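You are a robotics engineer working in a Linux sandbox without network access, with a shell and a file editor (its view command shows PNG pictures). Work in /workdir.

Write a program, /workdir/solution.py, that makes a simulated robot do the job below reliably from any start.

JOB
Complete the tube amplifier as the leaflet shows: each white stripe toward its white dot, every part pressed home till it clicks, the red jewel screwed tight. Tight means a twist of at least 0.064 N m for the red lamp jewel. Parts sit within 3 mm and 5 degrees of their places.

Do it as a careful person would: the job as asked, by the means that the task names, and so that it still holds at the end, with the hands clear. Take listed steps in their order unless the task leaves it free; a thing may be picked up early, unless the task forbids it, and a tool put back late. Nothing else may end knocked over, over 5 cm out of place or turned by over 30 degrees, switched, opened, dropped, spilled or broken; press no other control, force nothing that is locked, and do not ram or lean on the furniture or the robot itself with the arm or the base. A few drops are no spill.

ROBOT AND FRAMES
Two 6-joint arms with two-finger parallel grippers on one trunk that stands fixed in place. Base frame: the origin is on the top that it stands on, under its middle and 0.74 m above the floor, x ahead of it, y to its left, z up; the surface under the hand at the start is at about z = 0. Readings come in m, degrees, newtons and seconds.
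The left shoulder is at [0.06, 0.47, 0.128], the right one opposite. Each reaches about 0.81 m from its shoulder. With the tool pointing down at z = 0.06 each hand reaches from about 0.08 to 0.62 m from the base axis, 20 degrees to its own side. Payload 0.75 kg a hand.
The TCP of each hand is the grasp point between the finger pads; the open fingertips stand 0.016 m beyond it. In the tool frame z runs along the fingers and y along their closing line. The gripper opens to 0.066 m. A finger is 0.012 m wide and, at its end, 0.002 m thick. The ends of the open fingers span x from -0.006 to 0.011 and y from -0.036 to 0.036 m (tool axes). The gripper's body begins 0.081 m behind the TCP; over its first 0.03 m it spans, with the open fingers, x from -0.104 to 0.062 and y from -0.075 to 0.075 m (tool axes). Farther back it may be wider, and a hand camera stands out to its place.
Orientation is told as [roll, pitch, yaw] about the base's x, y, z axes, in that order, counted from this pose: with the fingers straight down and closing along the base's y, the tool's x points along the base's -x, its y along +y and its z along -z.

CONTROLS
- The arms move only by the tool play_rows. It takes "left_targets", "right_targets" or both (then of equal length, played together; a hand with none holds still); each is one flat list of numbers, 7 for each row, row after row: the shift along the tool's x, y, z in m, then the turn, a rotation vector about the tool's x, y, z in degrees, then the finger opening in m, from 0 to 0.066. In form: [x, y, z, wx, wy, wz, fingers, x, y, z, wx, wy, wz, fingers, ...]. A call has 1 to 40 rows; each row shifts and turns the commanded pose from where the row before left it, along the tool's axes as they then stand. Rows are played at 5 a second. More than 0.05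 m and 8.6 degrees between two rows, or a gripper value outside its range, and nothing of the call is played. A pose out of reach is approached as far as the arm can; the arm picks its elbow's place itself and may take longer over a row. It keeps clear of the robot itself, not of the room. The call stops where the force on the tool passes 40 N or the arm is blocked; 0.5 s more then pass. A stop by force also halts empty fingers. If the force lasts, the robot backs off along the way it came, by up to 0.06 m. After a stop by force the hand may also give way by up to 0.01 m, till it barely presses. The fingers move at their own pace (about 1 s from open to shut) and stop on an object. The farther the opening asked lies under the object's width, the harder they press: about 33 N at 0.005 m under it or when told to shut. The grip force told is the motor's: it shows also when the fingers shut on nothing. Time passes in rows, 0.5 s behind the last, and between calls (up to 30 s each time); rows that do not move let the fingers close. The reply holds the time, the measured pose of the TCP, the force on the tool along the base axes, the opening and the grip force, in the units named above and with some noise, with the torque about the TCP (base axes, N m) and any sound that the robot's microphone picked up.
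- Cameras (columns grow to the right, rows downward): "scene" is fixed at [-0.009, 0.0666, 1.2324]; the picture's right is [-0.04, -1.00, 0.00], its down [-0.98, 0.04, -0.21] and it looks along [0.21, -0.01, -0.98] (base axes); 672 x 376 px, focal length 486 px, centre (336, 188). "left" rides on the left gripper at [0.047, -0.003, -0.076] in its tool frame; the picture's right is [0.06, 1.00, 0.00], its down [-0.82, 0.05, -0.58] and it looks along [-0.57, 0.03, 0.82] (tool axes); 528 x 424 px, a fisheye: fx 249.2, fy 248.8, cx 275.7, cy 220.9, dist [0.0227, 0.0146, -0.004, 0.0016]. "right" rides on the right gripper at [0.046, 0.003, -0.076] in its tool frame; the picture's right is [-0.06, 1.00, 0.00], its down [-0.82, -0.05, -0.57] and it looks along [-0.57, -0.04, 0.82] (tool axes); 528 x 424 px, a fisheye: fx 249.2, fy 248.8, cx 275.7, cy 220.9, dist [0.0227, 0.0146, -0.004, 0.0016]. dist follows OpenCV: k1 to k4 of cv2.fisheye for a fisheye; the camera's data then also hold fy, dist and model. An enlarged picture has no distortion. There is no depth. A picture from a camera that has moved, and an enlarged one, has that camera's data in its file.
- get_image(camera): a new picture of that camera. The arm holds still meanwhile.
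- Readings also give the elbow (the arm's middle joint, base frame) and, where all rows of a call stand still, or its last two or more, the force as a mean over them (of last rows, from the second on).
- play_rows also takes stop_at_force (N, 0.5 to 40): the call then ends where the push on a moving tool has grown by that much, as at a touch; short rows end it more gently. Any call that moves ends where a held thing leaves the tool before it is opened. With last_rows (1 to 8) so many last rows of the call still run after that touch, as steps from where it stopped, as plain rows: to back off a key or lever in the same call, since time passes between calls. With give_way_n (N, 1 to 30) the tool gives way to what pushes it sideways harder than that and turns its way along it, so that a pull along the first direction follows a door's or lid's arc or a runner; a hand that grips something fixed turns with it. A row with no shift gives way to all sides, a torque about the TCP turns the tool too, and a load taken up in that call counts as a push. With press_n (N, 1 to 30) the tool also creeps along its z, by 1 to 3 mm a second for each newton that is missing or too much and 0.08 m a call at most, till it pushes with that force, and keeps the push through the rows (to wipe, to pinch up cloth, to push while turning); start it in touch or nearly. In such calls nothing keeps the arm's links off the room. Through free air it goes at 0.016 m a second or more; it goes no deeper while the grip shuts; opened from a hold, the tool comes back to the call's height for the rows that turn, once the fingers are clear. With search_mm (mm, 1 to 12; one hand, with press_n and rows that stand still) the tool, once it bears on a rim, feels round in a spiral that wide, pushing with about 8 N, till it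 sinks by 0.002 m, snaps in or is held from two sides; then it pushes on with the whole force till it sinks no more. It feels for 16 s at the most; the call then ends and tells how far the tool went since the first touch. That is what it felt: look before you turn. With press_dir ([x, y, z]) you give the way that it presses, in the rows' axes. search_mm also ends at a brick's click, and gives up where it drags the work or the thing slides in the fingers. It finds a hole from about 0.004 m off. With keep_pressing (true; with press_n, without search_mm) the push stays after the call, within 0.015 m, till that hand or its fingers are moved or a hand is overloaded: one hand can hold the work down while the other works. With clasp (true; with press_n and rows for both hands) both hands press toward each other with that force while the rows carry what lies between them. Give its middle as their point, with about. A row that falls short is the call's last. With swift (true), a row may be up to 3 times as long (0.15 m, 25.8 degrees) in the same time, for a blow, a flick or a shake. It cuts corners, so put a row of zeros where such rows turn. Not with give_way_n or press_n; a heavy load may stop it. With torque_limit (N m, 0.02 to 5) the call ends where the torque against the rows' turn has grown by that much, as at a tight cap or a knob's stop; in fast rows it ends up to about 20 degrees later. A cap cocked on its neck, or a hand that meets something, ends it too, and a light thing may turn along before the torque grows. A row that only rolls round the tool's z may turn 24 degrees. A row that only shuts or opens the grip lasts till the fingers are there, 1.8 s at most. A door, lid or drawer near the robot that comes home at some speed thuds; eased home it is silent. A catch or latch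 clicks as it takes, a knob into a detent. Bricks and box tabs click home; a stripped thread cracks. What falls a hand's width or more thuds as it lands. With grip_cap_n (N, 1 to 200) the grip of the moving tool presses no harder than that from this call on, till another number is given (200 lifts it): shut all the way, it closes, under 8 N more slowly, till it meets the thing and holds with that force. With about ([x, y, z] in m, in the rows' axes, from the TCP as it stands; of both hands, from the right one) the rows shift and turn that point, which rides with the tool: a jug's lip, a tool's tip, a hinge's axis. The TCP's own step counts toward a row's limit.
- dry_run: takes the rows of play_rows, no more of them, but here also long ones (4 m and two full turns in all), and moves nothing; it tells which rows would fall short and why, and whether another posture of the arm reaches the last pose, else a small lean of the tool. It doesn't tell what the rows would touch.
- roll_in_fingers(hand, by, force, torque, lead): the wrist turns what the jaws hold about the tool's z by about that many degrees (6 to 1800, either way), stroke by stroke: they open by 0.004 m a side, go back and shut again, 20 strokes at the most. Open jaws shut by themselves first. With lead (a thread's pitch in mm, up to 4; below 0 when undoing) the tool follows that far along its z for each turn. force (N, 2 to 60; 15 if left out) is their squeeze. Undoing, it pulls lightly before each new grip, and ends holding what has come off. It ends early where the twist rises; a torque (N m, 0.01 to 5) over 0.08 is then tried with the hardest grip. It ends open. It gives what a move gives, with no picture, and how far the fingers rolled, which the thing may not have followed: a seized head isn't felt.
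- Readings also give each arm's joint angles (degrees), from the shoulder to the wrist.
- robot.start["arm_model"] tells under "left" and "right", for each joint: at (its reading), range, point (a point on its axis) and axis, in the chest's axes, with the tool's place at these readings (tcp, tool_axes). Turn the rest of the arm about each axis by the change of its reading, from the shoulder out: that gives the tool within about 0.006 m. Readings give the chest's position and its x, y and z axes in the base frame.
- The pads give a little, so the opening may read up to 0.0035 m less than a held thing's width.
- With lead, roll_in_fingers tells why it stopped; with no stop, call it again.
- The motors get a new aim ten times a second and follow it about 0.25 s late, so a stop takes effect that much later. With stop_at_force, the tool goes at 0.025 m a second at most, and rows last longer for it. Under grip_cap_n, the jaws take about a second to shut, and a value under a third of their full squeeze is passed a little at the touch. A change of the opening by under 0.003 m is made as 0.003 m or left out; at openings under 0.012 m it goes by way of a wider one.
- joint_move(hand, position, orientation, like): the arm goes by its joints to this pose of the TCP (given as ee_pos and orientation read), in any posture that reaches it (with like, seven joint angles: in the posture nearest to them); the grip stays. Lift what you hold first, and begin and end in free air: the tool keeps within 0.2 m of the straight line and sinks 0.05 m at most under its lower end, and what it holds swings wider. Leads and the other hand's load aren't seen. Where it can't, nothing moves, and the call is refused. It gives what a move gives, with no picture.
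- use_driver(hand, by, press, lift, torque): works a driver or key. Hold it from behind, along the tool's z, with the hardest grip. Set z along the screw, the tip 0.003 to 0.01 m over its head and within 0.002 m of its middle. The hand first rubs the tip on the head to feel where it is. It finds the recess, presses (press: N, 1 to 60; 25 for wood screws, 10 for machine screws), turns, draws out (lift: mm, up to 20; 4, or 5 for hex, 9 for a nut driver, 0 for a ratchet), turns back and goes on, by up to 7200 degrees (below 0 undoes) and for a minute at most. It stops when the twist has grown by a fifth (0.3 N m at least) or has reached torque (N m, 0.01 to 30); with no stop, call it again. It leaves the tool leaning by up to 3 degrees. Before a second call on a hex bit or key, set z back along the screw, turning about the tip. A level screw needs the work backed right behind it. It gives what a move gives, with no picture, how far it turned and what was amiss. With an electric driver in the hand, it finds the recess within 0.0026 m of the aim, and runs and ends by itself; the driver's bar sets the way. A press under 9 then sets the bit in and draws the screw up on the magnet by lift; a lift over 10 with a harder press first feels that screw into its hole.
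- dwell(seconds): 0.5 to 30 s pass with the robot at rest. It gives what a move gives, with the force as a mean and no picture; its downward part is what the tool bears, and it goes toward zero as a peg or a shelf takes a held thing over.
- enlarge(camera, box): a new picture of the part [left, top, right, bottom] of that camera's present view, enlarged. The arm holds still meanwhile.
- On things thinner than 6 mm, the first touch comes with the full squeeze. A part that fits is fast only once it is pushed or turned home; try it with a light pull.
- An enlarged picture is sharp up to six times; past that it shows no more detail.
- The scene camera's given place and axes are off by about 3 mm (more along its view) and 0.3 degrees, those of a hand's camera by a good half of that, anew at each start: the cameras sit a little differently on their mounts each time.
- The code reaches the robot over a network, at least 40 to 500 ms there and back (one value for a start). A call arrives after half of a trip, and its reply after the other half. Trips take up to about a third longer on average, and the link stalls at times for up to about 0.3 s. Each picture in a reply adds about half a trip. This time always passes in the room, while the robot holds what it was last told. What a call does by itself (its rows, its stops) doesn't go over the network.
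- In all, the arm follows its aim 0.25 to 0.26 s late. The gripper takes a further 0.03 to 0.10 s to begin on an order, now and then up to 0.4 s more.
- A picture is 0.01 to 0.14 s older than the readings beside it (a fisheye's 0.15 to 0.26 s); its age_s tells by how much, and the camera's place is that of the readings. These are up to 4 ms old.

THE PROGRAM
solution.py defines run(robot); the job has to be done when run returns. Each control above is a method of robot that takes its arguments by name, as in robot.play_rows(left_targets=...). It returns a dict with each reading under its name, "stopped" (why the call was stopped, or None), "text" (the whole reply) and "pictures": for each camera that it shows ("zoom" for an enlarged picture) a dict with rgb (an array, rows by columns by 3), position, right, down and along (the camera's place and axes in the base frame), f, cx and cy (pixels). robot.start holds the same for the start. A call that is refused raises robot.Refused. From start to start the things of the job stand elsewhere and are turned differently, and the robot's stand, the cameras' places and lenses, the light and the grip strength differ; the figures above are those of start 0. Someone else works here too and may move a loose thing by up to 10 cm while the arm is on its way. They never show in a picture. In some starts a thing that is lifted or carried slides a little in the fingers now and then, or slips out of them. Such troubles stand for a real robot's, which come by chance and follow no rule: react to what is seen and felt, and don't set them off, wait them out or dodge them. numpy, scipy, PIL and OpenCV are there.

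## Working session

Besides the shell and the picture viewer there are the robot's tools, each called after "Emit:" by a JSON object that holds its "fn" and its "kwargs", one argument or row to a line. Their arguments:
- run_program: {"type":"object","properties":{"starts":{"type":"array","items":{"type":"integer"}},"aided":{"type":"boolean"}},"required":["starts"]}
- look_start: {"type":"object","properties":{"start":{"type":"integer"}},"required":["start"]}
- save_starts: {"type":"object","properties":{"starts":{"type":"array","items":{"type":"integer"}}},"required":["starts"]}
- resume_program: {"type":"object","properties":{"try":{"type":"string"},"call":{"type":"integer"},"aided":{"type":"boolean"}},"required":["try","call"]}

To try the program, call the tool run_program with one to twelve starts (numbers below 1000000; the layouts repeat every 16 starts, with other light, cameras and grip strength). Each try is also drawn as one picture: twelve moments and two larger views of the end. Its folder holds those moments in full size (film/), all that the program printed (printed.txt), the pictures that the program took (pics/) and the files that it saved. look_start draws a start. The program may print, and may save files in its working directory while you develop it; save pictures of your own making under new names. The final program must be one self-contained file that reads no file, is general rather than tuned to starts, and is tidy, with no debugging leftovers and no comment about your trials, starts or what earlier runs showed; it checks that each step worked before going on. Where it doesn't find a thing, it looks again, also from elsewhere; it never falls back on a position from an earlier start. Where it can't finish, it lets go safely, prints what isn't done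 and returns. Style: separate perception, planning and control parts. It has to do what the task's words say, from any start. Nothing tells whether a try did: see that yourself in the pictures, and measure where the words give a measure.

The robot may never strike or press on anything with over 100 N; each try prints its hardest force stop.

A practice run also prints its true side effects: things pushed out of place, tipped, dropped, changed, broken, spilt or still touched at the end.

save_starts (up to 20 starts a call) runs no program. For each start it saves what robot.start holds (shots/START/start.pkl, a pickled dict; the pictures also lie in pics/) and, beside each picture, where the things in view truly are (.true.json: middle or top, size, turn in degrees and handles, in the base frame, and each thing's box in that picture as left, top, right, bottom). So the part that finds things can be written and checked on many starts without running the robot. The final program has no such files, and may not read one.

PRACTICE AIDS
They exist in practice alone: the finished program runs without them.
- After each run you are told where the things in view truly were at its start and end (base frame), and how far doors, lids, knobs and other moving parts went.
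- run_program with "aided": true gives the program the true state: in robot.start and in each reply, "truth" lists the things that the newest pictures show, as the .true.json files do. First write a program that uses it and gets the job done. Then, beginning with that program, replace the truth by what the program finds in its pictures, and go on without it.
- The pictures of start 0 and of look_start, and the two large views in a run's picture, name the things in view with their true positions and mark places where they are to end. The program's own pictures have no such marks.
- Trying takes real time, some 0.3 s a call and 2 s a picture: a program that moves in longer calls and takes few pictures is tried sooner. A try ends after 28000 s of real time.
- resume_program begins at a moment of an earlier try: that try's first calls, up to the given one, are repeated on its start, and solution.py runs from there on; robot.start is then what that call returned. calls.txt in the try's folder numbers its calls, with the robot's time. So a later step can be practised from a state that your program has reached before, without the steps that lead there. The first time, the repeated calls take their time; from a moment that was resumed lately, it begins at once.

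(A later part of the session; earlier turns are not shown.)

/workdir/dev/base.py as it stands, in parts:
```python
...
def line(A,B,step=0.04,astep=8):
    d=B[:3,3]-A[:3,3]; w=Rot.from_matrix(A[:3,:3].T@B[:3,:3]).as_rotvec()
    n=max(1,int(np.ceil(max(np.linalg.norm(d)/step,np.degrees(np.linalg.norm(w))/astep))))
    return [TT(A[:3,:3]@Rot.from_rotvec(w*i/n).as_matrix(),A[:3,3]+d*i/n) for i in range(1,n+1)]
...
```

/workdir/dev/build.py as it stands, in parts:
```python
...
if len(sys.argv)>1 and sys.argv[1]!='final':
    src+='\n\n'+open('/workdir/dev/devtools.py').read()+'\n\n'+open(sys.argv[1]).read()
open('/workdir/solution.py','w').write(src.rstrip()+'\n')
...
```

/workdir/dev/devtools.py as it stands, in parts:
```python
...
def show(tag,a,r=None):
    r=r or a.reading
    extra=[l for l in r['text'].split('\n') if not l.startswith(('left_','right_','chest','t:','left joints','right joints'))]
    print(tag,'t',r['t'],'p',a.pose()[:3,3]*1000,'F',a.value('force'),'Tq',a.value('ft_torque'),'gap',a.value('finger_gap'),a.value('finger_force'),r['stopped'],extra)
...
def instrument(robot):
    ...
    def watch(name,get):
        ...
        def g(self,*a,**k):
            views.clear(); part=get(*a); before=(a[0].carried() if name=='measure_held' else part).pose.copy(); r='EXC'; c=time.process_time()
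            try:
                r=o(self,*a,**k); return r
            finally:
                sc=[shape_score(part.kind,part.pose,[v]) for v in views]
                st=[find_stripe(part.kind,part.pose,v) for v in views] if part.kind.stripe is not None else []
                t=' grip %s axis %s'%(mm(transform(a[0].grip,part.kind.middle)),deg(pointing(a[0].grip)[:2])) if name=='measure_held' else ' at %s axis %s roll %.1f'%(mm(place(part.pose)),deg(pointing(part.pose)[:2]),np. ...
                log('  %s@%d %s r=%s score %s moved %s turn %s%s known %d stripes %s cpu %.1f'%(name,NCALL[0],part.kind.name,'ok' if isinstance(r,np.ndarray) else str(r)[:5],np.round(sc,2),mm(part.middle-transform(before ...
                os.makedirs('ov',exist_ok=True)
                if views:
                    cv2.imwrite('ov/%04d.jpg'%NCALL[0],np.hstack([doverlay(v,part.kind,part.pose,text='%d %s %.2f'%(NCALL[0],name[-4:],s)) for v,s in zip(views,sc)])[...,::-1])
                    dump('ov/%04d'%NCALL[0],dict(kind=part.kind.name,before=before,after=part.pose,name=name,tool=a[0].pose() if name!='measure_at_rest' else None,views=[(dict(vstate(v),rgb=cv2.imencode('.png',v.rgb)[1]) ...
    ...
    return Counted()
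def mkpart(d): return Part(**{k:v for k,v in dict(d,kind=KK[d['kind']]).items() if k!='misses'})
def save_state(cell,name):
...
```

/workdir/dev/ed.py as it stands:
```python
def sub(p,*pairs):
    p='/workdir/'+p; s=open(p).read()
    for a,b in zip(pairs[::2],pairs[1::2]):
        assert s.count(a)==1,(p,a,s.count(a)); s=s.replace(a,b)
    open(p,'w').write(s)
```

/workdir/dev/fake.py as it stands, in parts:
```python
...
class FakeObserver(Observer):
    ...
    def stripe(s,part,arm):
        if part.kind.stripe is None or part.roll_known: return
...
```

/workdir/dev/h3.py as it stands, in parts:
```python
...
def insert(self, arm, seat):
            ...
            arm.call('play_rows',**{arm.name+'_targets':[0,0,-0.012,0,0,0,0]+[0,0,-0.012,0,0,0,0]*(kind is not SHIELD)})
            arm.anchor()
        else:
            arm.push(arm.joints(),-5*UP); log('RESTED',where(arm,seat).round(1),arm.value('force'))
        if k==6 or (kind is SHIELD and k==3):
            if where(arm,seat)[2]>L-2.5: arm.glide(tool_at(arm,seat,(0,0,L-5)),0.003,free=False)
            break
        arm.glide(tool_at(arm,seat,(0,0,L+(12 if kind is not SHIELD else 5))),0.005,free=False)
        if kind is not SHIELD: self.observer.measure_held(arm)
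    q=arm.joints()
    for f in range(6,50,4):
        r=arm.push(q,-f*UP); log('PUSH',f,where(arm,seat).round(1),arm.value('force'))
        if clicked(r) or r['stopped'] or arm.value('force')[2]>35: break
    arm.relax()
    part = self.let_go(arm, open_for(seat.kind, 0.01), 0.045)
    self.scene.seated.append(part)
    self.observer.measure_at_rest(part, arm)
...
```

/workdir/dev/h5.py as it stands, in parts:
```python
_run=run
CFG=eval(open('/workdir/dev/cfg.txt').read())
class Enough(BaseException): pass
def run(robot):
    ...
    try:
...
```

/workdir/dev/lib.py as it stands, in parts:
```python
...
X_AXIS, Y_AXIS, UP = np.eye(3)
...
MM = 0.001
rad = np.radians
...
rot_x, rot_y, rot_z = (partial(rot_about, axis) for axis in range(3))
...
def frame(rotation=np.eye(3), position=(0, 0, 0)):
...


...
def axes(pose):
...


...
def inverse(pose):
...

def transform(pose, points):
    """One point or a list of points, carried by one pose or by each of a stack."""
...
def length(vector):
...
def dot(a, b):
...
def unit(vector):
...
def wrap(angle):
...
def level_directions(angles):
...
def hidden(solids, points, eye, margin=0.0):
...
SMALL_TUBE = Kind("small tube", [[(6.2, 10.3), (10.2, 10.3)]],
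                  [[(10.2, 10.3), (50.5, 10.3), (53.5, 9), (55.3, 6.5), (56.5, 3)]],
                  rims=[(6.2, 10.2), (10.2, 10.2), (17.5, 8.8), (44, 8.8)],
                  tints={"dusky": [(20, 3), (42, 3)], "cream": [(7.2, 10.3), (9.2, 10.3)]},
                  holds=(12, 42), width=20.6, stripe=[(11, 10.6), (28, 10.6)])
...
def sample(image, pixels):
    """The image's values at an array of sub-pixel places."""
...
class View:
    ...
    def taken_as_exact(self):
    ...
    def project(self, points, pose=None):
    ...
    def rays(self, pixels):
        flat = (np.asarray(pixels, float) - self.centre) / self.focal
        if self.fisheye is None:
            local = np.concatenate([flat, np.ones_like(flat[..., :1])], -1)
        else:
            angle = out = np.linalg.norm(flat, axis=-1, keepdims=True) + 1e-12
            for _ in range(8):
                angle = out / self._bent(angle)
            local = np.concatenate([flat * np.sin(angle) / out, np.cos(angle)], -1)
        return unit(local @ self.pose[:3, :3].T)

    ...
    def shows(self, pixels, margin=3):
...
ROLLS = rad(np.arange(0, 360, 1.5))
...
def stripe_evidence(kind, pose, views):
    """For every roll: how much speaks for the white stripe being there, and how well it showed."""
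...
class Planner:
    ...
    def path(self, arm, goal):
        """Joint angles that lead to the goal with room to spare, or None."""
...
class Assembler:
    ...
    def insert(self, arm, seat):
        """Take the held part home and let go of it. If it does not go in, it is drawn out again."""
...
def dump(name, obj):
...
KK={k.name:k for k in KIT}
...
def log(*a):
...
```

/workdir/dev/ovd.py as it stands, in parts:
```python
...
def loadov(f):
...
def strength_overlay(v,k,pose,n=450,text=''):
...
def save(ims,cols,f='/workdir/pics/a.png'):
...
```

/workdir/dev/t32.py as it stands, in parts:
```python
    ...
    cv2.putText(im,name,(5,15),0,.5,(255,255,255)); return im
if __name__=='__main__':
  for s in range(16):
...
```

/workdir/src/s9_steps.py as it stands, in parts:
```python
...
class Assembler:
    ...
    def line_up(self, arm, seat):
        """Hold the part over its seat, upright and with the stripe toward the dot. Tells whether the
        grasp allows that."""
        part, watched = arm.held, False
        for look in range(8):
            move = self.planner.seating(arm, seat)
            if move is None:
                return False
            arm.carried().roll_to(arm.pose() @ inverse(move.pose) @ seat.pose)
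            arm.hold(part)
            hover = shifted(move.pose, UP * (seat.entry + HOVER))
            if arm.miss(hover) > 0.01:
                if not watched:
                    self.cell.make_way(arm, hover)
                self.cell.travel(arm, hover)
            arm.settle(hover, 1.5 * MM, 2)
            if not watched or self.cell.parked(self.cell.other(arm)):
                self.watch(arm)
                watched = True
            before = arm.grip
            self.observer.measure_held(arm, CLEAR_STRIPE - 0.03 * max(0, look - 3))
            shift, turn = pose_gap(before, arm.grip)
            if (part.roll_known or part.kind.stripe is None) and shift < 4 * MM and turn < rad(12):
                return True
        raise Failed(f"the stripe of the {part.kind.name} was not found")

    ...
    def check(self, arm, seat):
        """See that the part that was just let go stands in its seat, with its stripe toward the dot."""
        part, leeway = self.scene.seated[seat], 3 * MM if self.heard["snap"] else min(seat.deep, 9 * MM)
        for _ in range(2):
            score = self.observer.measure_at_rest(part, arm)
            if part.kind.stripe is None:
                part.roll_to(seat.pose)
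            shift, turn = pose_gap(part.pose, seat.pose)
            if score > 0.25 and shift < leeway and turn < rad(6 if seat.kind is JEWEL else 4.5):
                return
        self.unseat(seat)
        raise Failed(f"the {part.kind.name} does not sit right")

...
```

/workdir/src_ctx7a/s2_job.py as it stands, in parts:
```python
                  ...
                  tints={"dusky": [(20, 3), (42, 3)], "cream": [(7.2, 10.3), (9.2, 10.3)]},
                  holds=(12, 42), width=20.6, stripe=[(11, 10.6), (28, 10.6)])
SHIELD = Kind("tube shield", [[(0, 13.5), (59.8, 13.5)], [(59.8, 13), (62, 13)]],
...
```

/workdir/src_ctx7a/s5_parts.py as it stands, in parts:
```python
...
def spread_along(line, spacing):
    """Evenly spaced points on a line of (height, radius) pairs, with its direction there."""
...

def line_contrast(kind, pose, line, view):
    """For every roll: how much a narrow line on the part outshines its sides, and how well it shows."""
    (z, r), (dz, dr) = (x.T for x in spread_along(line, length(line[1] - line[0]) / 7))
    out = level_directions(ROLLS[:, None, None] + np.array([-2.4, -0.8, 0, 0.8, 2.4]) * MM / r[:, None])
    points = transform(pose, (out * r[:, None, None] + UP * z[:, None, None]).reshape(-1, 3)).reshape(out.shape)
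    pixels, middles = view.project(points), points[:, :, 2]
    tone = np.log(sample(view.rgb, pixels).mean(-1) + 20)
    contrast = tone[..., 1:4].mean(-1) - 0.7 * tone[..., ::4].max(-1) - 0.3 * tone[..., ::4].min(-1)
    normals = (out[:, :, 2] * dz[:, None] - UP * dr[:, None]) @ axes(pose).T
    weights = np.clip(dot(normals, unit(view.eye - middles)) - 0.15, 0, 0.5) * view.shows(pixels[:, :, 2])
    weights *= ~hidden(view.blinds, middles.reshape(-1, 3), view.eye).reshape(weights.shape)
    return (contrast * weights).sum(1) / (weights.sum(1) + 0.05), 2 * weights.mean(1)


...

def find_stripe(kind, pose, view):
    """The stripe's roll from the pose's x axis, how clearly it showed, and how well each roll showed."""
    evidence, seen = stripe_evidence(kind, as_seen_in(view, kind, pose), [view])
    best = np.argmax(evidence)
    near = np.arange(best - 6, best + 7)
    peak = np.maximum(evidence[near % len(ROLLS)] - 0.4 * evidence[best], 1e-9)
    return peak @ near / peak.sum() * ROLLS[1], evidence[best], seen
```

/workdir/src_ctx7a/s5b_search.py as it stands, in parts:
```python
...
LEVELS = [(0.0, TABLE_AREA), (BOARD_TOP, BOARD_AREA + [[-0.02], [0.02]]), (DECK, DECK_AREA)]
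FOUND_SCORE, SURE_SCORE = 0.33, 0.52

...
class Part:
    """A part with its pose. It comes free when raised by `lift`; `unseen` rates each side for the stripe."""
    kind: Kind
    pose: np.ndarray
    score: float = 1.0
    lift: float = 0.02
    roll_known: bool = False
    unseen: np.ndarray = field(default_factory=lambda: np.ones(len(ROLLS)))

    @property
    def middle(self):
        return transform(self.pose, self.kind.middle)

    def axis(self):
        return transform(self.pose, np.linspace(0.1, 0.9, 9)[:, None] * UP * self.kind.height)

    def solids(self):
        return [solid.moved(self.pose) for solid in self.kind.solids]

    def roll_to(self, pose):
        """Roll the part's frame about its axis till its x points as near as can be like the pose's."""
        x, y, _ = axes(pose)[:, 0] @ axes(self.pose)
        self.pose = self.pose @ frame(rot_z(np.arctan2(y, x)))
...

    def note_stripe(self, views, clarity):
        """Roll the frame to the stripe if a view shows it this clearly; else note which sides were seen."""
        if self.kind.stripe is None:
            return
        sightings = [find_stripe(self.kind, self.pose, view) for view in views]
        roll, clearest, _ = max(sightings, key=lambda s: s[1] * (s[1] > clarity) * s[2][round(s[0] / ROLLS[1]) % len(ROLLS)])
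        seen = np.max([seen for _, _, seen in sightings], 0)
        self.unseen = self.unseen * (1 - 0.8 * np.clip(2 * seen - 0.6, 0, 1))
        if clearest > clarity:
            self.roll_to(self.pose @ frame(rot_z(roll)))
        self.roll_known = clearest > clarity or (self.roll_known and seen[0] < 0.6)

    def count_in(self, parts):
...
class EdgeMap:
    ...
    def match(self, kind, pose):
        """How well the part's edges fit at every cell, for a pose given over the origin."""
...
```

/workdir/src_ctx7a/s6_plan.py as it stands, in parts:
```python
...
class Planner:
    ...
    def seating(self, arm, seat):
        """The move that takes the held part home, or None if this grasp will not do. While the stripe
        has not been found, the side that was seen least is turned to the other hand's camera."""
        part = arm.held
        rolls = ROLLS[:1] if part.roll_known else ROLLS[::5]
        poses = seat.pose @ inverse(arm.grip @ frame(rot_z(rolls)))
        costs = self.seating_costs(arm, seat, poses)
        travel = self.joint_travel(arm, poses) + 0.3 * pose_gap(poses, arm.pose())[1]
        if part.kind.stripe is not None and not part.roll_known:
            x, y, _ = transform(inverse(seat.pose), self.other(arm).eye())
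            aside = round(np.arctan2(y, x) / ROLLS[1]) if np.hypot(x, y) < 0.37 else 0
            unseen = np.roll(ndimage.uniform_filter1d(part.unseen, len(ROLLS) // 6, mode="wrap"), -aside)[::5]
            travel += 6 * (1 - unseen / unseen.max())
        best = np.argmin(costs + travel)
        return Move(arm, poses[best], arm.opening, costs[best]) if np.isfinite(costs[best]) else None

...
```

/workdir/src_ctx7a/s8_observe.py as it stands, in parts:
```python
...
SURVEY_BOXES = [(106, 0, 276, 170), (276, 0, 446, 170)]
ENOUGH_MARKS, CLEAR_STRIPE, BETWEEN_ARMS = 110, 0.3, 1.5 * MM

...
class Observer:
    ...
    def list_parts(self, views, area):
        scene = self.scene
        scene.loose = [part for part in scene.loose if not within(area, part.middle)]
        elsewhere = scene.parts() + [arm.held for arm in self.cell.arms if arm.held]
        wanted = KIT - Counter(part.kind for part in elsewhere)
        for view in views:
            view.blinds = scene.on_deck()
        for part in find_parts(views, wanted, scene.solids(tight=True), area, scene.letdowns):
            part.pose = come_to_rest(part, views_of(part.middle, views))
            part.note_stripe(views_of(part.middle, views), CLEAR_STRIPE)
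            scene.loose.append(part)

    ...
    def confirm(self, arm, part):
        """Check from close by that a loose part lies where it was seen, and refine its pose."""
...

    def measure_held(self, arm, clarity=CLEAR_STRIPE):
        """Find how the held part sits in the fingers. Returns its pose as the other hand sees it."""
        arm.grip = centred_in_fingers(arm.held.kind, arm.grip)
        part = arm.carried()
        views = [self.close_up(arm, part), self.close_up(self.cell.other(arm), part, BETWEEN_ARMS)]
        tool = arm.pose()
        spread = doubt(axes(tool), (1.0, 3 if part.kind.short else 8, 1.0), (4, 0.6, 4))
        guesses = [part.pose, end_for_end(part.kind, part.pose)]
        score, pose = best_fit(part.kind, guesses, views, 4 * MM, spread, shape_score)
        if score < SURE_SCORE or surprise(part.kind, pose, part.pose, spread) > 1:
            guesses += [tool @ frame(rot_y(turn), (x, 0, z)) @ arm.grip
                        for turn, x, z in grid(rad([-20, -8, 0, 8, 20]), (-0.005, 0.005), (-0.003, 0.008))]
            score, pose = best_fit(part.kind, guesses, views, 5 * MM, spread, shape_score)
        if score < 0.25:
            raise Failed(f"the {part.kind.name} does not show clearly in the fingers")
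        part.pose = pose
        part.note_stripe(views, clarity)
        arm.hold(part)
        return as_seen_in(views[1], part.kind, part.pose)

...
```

View /workdir/pics/a.png

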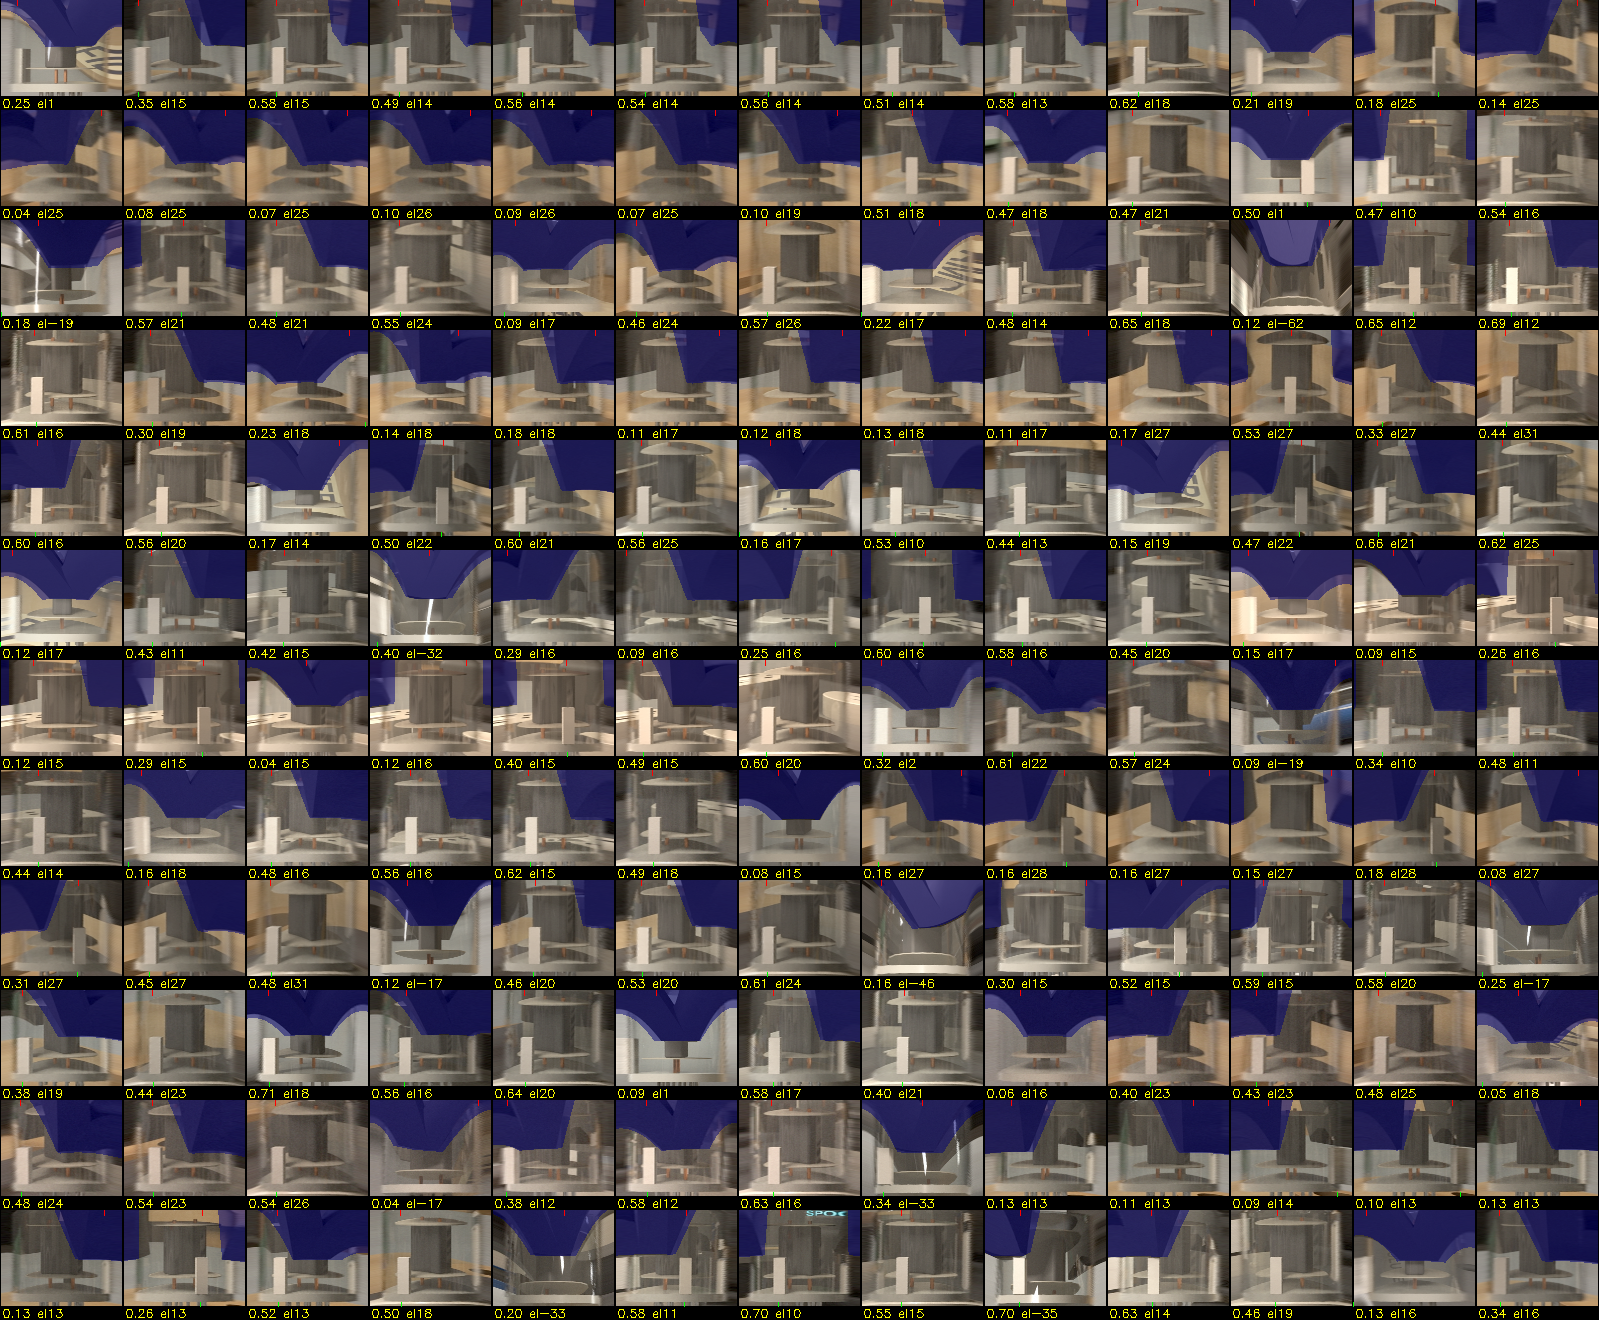

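```bash
cd /workdir/dev; cat > t36.py <<'EOF'
from ovd import *
S=pickle.load(open('/workdir/data/stripes.pkl','rb'))
U=[]
offs=np.array([-2.6,-2.3,-1.1,-0.8,0,0.8,1.1,2.3,2.6])*MM
zs=np.r_[7.5,8.5,np.arange(12,27.1,1.5),30.5,32]*MM
for f,i,k,pose in S:
    if k!='small tube': continue
    v=loadov(f)['views'][i]
    out=level_directions(ROLLS[:,None,None]+0*zs[:,None]+offs/0.0106)
    P=transform(pose,(out*0.0106+UP*zs[:,None,None]).reshape(-1,3)).reshape(out.shape)
    px=v.project(P); rgb=sample(v.rgb,px); M=P[:,:,4]
    n=out[:,:,4]@axes(pose).T
    face=dot(n,unit(v.eye-M)); vis=v.shows(px[:,:,4])*~hidden(v.blinds,M.reshape(-1,3),v.eye).reshape(face.shape)
    ev,seen=stripe_evidence(SMALL_TUBE,pose,[v])
    U.append(dict(rgb=rgb,face=face,vis=vis,i=i,f=f,ev=ev,seen=seen))
pickle.dump(U,open('/workdir/data/stripefeat.pkl','wb'))
EOF
python3 t36.py; cat > t37.py <<'EOF'
from ovd import *
U=pickle.load(open('/workdir/data/stripefeat.pkl','rb'))
near=np.abs(wrap(ROLLS))<rad(7); far=np.abs(wrap(ROLLS))>rad(14)
def feats(u,cut=0.15):
    t=np.log(u['rgb']+20.); w=(np.clip(u['face']-cut,0,.5)*u['vis'])[:,2:13]; W=w.sum(1)+1e-6
    body=t[:,2:13]; ins=body[:,:,3:6]
    col=(ins.mean(2)*w[...,None]).sum(1)/W[:,None]
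    rough=np.sqrt((((ins-col[:,None,None])**2).mean((2,3))*w).sum(1)/W)
    d=np.sqrt(((body[:,:,[1,7]]-col[:,None,None])**2).mean(-1))
    side=(np.minimum(d,.5)*w[...,None]).sum(1)/W[:,None]
    base=t[:,:2,3:6].mean((1,2)); b=(col-base).mean(1); hue=length((col-base)-b[:,None])
    top=np.sqrt(((t[:,13:,3:6]-col[:,None,None])**2).mean((1,2,3)))
    return dict(rough=rough,side=side.min(1),sidem=side.mean(1),b=b,hue=hue,top=top,seen=2*w.mean(1),face=u['face'][:,7],vis=u['vis'][:,2:13].mean(1),old=u['ev'])
F=[feats(u) for u in U]
def report(name,fn,minface=0.5):
    P=[];N=[]
    for j,f in enumerate(F):
        e=fn(f)*(f['face']>minface)*(f['vis']>.6)
        if f['face'][0]>minface+.08 and f['vis'][0]>.7: P.append((e[near].max(),j))
        N.append((e[far].max(),j))
    P.sort(); N.sort(reverse=True)
    print(name,len(P),'pos low',[('%.2f'%a,j) for a,j in P[:8]],'med %.2f'%P[len(P)//2][0],'\n     neg high',[('%.2f'%a,j) for a,j in N[:8]])
if __name__=='__main__':
  pos=[{k:v[np.flatnonzero(near)[np.argmax((f['side']/(f['rough']+.02))[near])]] for k,v in f.items()} for f in F if f['face'][0]>.58 and f['vis'][0]>.7]
  for k in pos[0]: print(k,np.percentile([p[k] for p in pos],[0,2,10,50,90,98,100]).round(3))
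  report('old',lambda f:f['old'])
  report('ratio',lambda f:f['side']/(f['rough']+.02))
  report('ratio.04',lambda f:f['side']/(f['rough']+.04))
  report('ratio*b',lambda f:f['side']/(f['rough']+.02)*(f['b']>-.05))
  report('diff',lambda f:f['side']-3*f['rough'])
EOF
python3 t37.py
```

```text
rough [0.006 0.007 0.011 0.021 0.031 0.049 0.066]
side [0.17  0.205 0.307 0.434 0.49  0.496 0.5  ]
sidem [0.209 0.288 0.352 0.458 0.494 0.498 0.5  ]
b [0.113 0.153 0.176 0.24  0.275 0.305 0.333]
hue [0.007 0.008 0.012 0.024 0.038 0.046 0.069]
top [0.277 0.315 0.43  0.753 1.06  1.319 1.528]
seen [0.831 0.839 0.901 1.    1.    1.    1.   ]
face [0.565 0.57  0.6   0.712 0.883 0.954 0.975]
vis [1. 1. 1. 1. 1. 1. 1.]
old [-0.411 -0.306  0.217  0.474  0.58   0.647  0.682]
old 86 pos low [('0.07', 325), ('0.08', 321), ('0.16', 199), ('0.18', 205), ('0.18', 23), ('0.23', 337), ('0.25', 349), ('0.26', 289)] med 0.51 
     neg high [('0.40', 137), ('0.34', 275), ('0.32', 269), ('0.24', 57), ('0.22', 67), ('0.20', 295), ('0.20', 219), ('0.19', 1)]
ratio 86 pos low [('3.05', 23), ('3.37', 289), ('3.38', 337), ('5.24', 199), ('5.79', 47), ('6.15', 205), ('6.34', 81), ('6.43', 325)] med 10.41 
     neg high [('3.48', 327), ('2.84', 49), ('2.61', 229), ('2.58', 269), ('2.57', 1), ('2.29', 227), ('2.25', 177), ('1.85', 105)]
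ratio.04 86 pos low [('2.42', 337), ('2.48', 23), ('2.52', 289), ('3.88', 199), ('4.06', 313), ('4.08', 81), ('4.39', 205), ('4.57', 325)] med 6.93 
     neg high [('2.76', 327), ('2.42', 49), ('2.32', 1), ('2.24', 229), ('2.18', 269), ('1.89', 227), ('1.89', 177), ('1.71', 305)]
ratio*b 86 pos low [('3.05', 23), ('3.37', 289), ('3.38', 337), ('5.24', 199), ('5.79', 47), ('6.15', 205), ('6.34', 81), ('6.43', 325)] med 10.41 
     neg high [('2.61', 229), ('1.84', 201), ('1.76', 87), ('1.76', 225), ('1.65', 109), ('1.64', 271), ('1.59', 347), ('1.57', 351)]
diff 86 pos low [('0.06', 23), ('0.08', 337), ('0.08', 289), ('0.17', 313), ('0.18', 81), ('0.19', 199), ('0.22', 205), ('0.22', 343)] med 0.37 
     neg high [('0.10', 327), ('0.04', 49), ('0.01', 269), ('0.01', 229), ('-0.00', 359), ('0.00', 358), ('-0.00', 357), ('0.00', 356)]
```

```bash
cd /workdir/dev; cat > t38.py <<'EOF'
from t37 import *
for mf in (0.5,0.35):
  print('minface',mf)
  report('A',lambda f:f['sidem']/(f['rough']+.02+0.4*np.abs(f['b']-.24)),mf)
  report('B',lambda f:f['side']/(f['rough']+.02+0.4*np.abs(f['b']-.24)),mf)
  report('C',lambda f:np.minimum(f['sidem'],f['top'])/(f['rough']+.02+0.4*np.maximum(np.abs(f['b']-.24)-.05,0)),mf)
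  report('D',lambda f:np.minimum(f['side'],f['top'])/(f['rough']+.02+0.6*np.maximum(np.abs(f['b']-.24)-.05,0)+.5*f['hue']),mf)
  report('E',lambda f:f['side']/(f['rough']+.02+np.maximum(np.abs(f['b']-.24)-.07,0)),mf)
EOF
python3 t38.py
```

```text
minface 0.5
A 86 pos low [('3.28', 325), ('3.38', 23), ('4.50', 289), ('4.58', 321), ('4.80', 125), ('4.88', 47), ('5.02', 337), ('5.32', 81)] med 9.00 
     neg high [('2.37', 135), ('1.95', 201), ('1.82', 307), ('1.80', 229), ('1.66', 243), ('1.66', 247), ('1.64', 347), ('1.62', 351)]
B 86 pos low [('2.57', 23), ('2.96', 337), ('3.08', 289), ('3.16', 325), ('3.52', 81), ('4.27', 321), ('4.35', 125), ('4.52', 343)] med 8.45 
     neg high [('1.62', 229), ('1.54', 271), ('1.40', 127), ('1.38', 307), ('1.36', 225), ('1.33', 33), ('1.28', 201), ('1.27', 347)]
C 86 pos low [('4.09', 325), ('4.10', 23), ('5.27', 289), ('5.73', 199), ('5.73', 337), ('5.99', 47), ('6.21', 237), ('6.26', 125)] med 10.74 
     neg high [('2.46', 135), ('2.21', 201), ('1.85', 127), ('1.85', 247), ('1.82', 347), ('1.80', 351), ('1.77', 183), ('1.77', 207)]
D 86 pos low [('2.40', 23), ('2.44', 289), ('2.51', 337), ('2.86', 325), ('3.43', 81), ('3.72', 199), ('3.95', 321), ('4.12', 313)] med 8.07 
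     neg high [('1.40', 127), ('1.27', 89), ('1.26', 347), ('1.25', 201), ('1.23', 33), ('1.23', 271), ('1.21', 29), ('1.20', 85)]
E 86 pos low [('2.98', 325), ('3.05', 23), ('3.35', 289), ('3.38', 337), ('5.24', 199), ('5.79', 47), ('5.80', 321), ('5.96', 81)] med 10.11 
     neg high [('1.64', 271), ('1.56', 127), ('1.44', 307), ('1.40', 33), ('1.34', 229), ('1.32', 89), ('1.32', 29), ('1.29', 85)]
minface 0.35
A 111 pos low [('2.77', 143), ('2.88', 315), ('3.28', 325), ('3.38', 23), ('4.50', 289), ('4.58', 321), ('4.80', 125), ('4.88', 47)] med 9.00 
     neg high [('3.77', 345), ('3.54', 185), ('3.13', 105), ('2.92', 225), ('2.90', 343), ('2.82', 339), ('2.69', 341), ('2.64', 241)]
B 111 pos low [('1.40', 143), ('2.32', 315), ('2.57', 23), ('2.96', 337), ('3.08', 289), ('3.12', 21), ('3.16', 325), ('3.52', 81)] med 8.45 
     neg high [('3.71', 345), ('3.12', 105), ('2.82', 225), ('2.77', 343), ('2.61', 241), ('2.61', 341), ('2.54', 339), ('2.52', 305)]
C 111 pos low [('3.38', 143), ('3.58', 315), ('4.09', 325), ('4.10', 23), ('4.73', 101), ('4.76', 333), ('5.27', 289), ('5.73', 199)] med 10.75 
     neg high [('4.04', 185), ('3.31', 343), ('3.23', 339), ('3.22', 225), ('2.96', 241), ('2.91', 305), ('2.85', 353), ('2.81', 105)]
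D 111 pos low [('1.17', 143), ('2.07', 315), ('2.40', 23), ('2.44', 289), ('2.51', 337), ('2.86', 325), ('3.06', 21), ('3.19', 101)] med 8.20 
     neg high [('3.02', 225), ('2.59', 343), ('2.51', 305), ('2.47', 105), ('2.45', 241), ('2.39', 339), ('2.35', 335), ('2.25', 353)]
E 111 pos low [('0.97', 143), ('2.07', 315), ('2.98', 325), ('3.05', 23), ('3.35', 289), ('3.38', 337), ('3.72', 21), ('4.68', 333)] med 10.24 
     neg high [('4.11', 345), ('3.68', 105), ('3.12', 225), ('2.72', 227), ('2.52', 305), ('2.38', 343), ('2.36', 269), ('2.32', 341)]
```

```bash
cd /workdir; python3 - <<'EOF'
import sys,re; sys.path.insert(0,'dev')
from ed import sub
s=open('src/s5_parts.py').read()
a=s.index('def line_contrast'); b=s.index('def find_stripe')
s=s[:a]+'''def line_tones(kind, pose, line, view):
    """For every roll and for points on a line along the part: the logarithms of the colours in five
    columns (the outer two lie beside a stripe), and how squarely the points face the view."""
    (z, r), (dz, dr) = (x.T for x in spread_along(line, length(line[1] - line[0]) / 9))
    out = level_directions(ROLLS[:, None, None] + np.array([-2.4, -0.8, 0, 0.8, 2.4]) * MM / r[:, None])
    points = transform(pose, (out * r[:, None, None] + UP * z[:, None, None]).reshape(-1, 3)).reshape(out.shape)
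    pixels, middles = view.project(points), points[:, :, 2]
    normals = (out[:, :, 2] * dz[:, None] - UP * dr[:, None]) @ axes(pose).T
    facing = dot(normals, unit(view.eye - middles)) * view.shows(pixels[:, :, 2])
    facing *= ~hidden(view.blinds, middles.reshape(-1, 3), view.eye).reshape(facing.shape)
    return np.log(sample(view.rgb, pixels) + 20.0), facing


def stripe_on_dark(kind, pose, view):
    """For every roll: how much a stripe there outshines its sides, and how well the place shows."""
    tones, facing = line_tones(kind, pose, kind.stripe, view)
    tones, weights = tones.mean(-1), np.clip(facing - 0.15, 0, 0.5)
    contrast = tones[..., 1:4].mean(-1) - 0.7 * tones[..., ::4].max(-1) - 0.3 * tones[..., ::4].min(-1)
    return (contrast * weights).sum(1) / (weights.sum(1) + 0.05), 2 * weights.mean(1)


def stripe_on_glass(kind, pose, view):
    """The same for clear glass, where anything may show beside the stripe. Unlike a glint, the stripe
    is even, and just a shade lighter than the base under it."""
    tones, facing = line_tones(kind, pose, kind.stripe, view)
    base, base_facing = line_tones(kind, pose, kind.tints["cream"], view)
    colour = tones[:, :, 1:4].mean((1, 2), keepdims=True)
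    differences = np.mean((tones - colour) ** 2, -1)
    sides = np.minimum(np.sqrt(differences[..., ::4]), 0.5).mean(1).min(1)
    lighter = (colour - base[:, :, 1:4]).mean((1, 2, 3))
    misfit = np.sqrt(differences[..., 1:4].mean((1, 2))) + np.maximum(np.abs(lighter - 0.24) - 0.07, 0)
    seen = np.clip(8 * np.minimum(facing.min(1), base_facing.mean(1)) - 3.7, 0, 1)
    return sides / (misfit + 0.02) / 7 * (seen > 0), seen


def stripe_evidence(kind, pose, views):
    """For every roll: how much speaks for the white stripe being there, and how well it showed."""
    total, seen = np.zeros(len(ROLLS)), np.zeros(len(ROLLS))
    for view in views:
        evidence, weight = (stripe_on_glass if kind is SMALL_TUBE else stripe_on_dark)(kind, pose, view)
        total, seen = total + evidence * weight, seen + weight
    return total / (seen + 0.15), seen


'''+s[b:]
open('src/s5_parts.py','w').write(s)
sub('src/s2_job.py','stripe=[(11, 10.6), (28, 10.6)]','stripe=[(11.3, 10.6), (27.5, 10.6)]')
EOF
python3 dev/build.py dev/h5.py; cd dev; cat > t39.py <<'EOF'
from ovd import *
S=pickle.load(open('/workdir/data/stripes.pkl','rb'))
near=np.abs(wrap(ROLLS))<rad(7); far=np.abs(wrap(ROLLS))>rad(14)
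R={}
for j,(f,i,k,pose) in enumerate(S):
    D=loadov(f); v=D['views'][i]; K=KK[k]
    ev,seen=stripe_evidence(K,pose,[v]); r=R.setdefault(k,dict(P=[],N=[],E=[],miss=[]))
    if seen[0]>.6: r['P'].append((round(ev[near].max(),2),j))
    r['N'].append((round(ev[far].max(),2),j))
    if D['name']=='measure_at_rest':
        roll,c,_=find_stripe(K,pose,v.taken_as_exact())
        if c>.3: x=axes(pose)@level_directions(roll); r['E'].append(np.degrees(wrap(np.arctan2(x[1],x[0])-np.pi)))
for k,r in R.items(): print(k,len(r['P']),sorted(r['P'])[:8],'\n   neg',sorted(r['N'])[::-1][:6],'\n   err',np.round(np.percentile(r['E'],[0,10,50,90,100]),1),len(r['E']))
for n in (792,798,804,823,831,890,894,900,904,909,913,917,921,927,931):
    D=loadov(f'/workdir/runs/024_start124/ov/{n:04d}.pkl'); r,c,_=find_stripe(D['kind'],D['after'],D['views'][1]); x=inverse(D['tool'])[:3,:3]@axes(D['after'])@level_directions(r); print(n,round(c,2),np.degrees(np.arctan2(x[1],x[0])).round(1))
EOF
python3 t39.py
```

```text
small tube 95 [(np.float64(0.36), 81), (np.float64(0.39), 607), (np.float64(0.43), 619), (np.float64(0.45), 539), (np.float64(0.51), 615), (np.float64(0.59), 349), (np.float64(0.73), 173), (np.float64(0.74), 355)] 
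   neg [(np.float64(0.18), 379), (np.float64(0.16), 259), (np.float64(0.15), 633), (np.float64(0.15), 487), (np.float64(0.15), 425), (np.float64(0.15), 369)] 
   err [-1.4 -0.7  0.4  1.3  1.5] 32
black power tube 79 [(np.float64(0.34), 403), (np.float64(0.5), 21), (np.float64(0.52), 563), (np.float64(0.61), 387), (np.float64(0.62), 219), (np.float64(0.64), 45), (np.float64(0.71), 47), (np.float64(0.79), 43)] 
   neg [(np.float64(0.15), 129), (np.float64(0.15), 127), (np.float64(0.14), 435), (np.float64(0.14), 37), (np.float64(0.12), 563), (np.float64(0.11), 577)] 
   err [-1.3 -1.  -0.2  0.3  0.7] 30
brown rectifier 25 [(np.float64(0.39), 147), (np.float64(0.59), 461), (np.float64(0.78), 65), (np.float64(0.84), 413), (np.float64(0.87), 411), (np.float64(0.88), 589), (np.float64(0.89), 69), (np.float64(0.89), 523)] 
   neg [(np.float64(0.24), 459), (np.float64(0.12), 517), (np.float64(0.1), 521), (np.float64(0.1), 335), (np.float64(0.1), 141), (np.float64(0.09), 413)] 
   err [-1.3 -0.9 -0.3 -0.1  0.2] 8
792 0.86 -178.5
798 0.15 -176.9
804 0.11 -78.3
823 0.39 178.9
831 0.84 -179.0
890 0.55 176.1
894 0.13 -83.5
900 0.42 175.0
904 0.1 -89.1
909 0.92 177.8
913 0.98 178.5
917 0.1 -12.3
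921 0.14 -94.4
927 0.94 175.1
931 0.15 -95.4
```

```bash
cd /workdir; python3 - <<'EOF'
import sys,re; sys.path.insert(0,'dev')
from ed import sub
sub('src/s5b_search.py','''    """A part with its pose. It comes free when raised by `lift`; `unseen` rates each side for the stripe."""''',
'''    """A part with its pose. It comes free when raised by `lift`. Its x axis points to the stripe or,
    till that is seen, to the likeliest side for it; `unseen` rates each side."""''',
'    roll_known: bool = False\n','    stripe_seen: bool = False\n',
'''    def axis(self):''','''    @property
    def roll_known(self):
        """Whether the stripe was seen, or so much else that little room is left for it."""
        return bool(self.stripe_seen or np.mean(self.unseen > 0.4 * self.unseen.max()) < 0.3)

    def axis(self):''',
'''    def note_stripe(self, views, clarity):
        """Roll the frame to the stripe if a view shows it this clearly; else note which sides were seen."""
        if self.kind.stripe is None:
            return
        sightings = [find_stripe(self.kind, self.pose, view) for view in views]
        roll, clearest, _ = max(sightings, key=lambda s: s[1] * (s[1] > clarity) * s[2][round(s[0] / ROLLS[1]) % len(ROLLS)])
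        seen = np.max([seen for _, _, seen in sightings], 0)
        self.unseen = self.unseen * (1 - 0.8 * np.clip(2 * seen - 0.6, 0, 1))
        if clearest > clarity:
            self.roll_to(self.pose @ frame(rot_z(roll)))
        self.roll_known = clearest > clarity or (self.roll_known and seen[0] < 0.6)
''','''    def note_stripe(self, views):
        """Look for the stripe in the views, and note which sides they show."""
        if self.kind.stripe is None or not views:
            return
        rolls, clarities, seens = map(np.array, zip(*(find_stripe(self.kind, self.pose, view) for view in views)))
        clear, seen = clarities > CLEAR_STRIPE, seens.max(0)
        self.unseen = self.unseen * (1 - 0.8 * np.clip(2 * seen - 0.6, 0, 1))
        self.stripe_seen = clear.any() or (self.stripe_seen and seen[0] < 0.6)
        if clear.any():
            squareness = seens[np.arange(len(views)), np.round(rolls / ROLLS[1]).astype(int) % len(ROLLS)]
            self.roll_to(self.pose @ frame(rot_z(rolls[np.argmax(clear * clarities * squareness)])))
        elif not self.stripe_seen:
            likeliest = np.argmax(ndimage.gaussian_filter1d(self.unseen, len(ROLLS) / 16, mode="wrap"))
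            self.roll_to(self.pose @ frame(rot_z(ROLLS[likeliest])))
''','FOUND_SCORE, SURE_SCORE = 0.33, 0.52','FOUND_SCORE, SURE_SCORE, CLEAR_STRIPE = 0.33, 0.52, 0.3')
sub('src/s8_observe.py','ENOUGH_MARKS, CLEAR_STRIPE, BETWEEN_ARMS = 110, 0.3, 1.5 * MM','ENOUGH_MARKS, BETWEEN_ARMS = 110, 1.5 * MM',
'def measure_held(self, arm, clarity=CLEAR_STRIPE)','def measure_held(self, arm)','part.note_stripe(views, clarity)','part.note_stripe(views)')
s=open('src/s8_observe.py').read().replace(', CLEAR_STRIPE)',')'); open('src/s8_observe.py','w').write(s)
sub('src/s6_plan.py','''        rolls = ROLLS[:1] if part.roll_known else ROLLS[::5]''','''        rolls = ROLLS[:1] if part.stripe_seen else ROLLS[::5]''',
'''        if part.kind.stripe is not None and not part.roll_known:''','''        if part.kind.stripe is not None and not part.stripe_seen:''',
'''len(ROLLS) // 6, mode="wrap"), -aside)[::5]
            travel += 6 * (1 - unseen / unseen.max())''','''len(ROLLS) // 5, mode="wrap"), -aside)[::5]
            travel += 6 * (1 - unseen / unseen.max())
            costs[(unseen < 0.4 * unseen.max()) & (rolls > 0)] = np.inf''')
sub('src/s9_steps.py','for look in range(8):','for _ in range(8):','self.observer.measure_held(arm, CLEAR_STRIPE - 0.03 * max(0, look - 3))','self.observer.measure_held(arm)',
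'if (part.roll_known or part.kind.stripe is None) and','if (part.stripe_seen or part.kind.stripe is None) and',
'''            if part.kind.stripe is None:
                part.roll_to(seat.pose)''','''            if not part.stripe_seen:
                part.roll_to(seat.pose)''')
sub('dev/devtools.py',"def mkpart(d): return Part(**{k:v for k,v in dict(d,kind=KK[d['kind']]).items() if k!='misses'})","def mkpart(d): return Part(**{k.replace('roll_known','stripe_seen'):v for k,v in dict(d,kind=KK[d['kind']]).items() if k!='misses'})",
"t,part.roll_known,","t,part.roll_known+part.stripe_seen*1,")
EOF
grep -n "roll_known\|CLEAR_STRIPE" src/*.py dev/devtools.py | cut -c1-160; python3 dev/build.py dev/h5.py; cd dev; cat > t40.py <<'EOF'
from ovd import *
import re
ims=[]
for lg in sorted(glob.glob('/workdir/runs/02[0-9]*/log.txt')):
    for l in open(lg):
        m=re.match(r'  confirm@(\d+) (.*) r=False score \[(.*?)\]',l)
        if m:
            D=loadov(lg[:-7]+'ov/%04d.pkl'%int(m[1])); v=D['views'][0]
            ims.append(strength_overlay(v,D['kind'],D['before'],300,lg.split('/')[-2]+' %s %s'%(m[1],m[3])))
save(ims,5)
EOF
python3 t40.py
```

```text
src/s5b_search.py:8:FOUND_SCORE, SURE_SCORE, CLEAR_STRIPE = 0.33, 0.52, 0.3
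src/s5b_search.py:27:    def roll_known(self):
src/s5b_search.py:48:        clear, seen = clarities > CLEAR_STRIPE, seens.max(0)
src/s6_plan.py:228:    def grasp_options(self, seat, roll_known):
src/s6_plan.py:239:            elif not roll_known:
src/s6_plan.py:296:        poses, costs = self.grasp_options(seat, part.roll_known)[arm]
src/s6_plan.py:345:        options = self.grasp_options(seat, giver.held.roll_known)[taker]
dev/devtools.py:75:                log('  %s@%d %s r=%s score %s moved %s turn %s%s known %d stripes %s cpu %.1f'%(name,NCALL[0],part.kind.name,'ok' if isinstan
dev/devtools.py:129:def mkpart(d): return Part(**{k.replace('roll_known','stripe_seen'):v for k,v in dict(d,kind=KK[d['kind']]).items() if k!='misses'})
```

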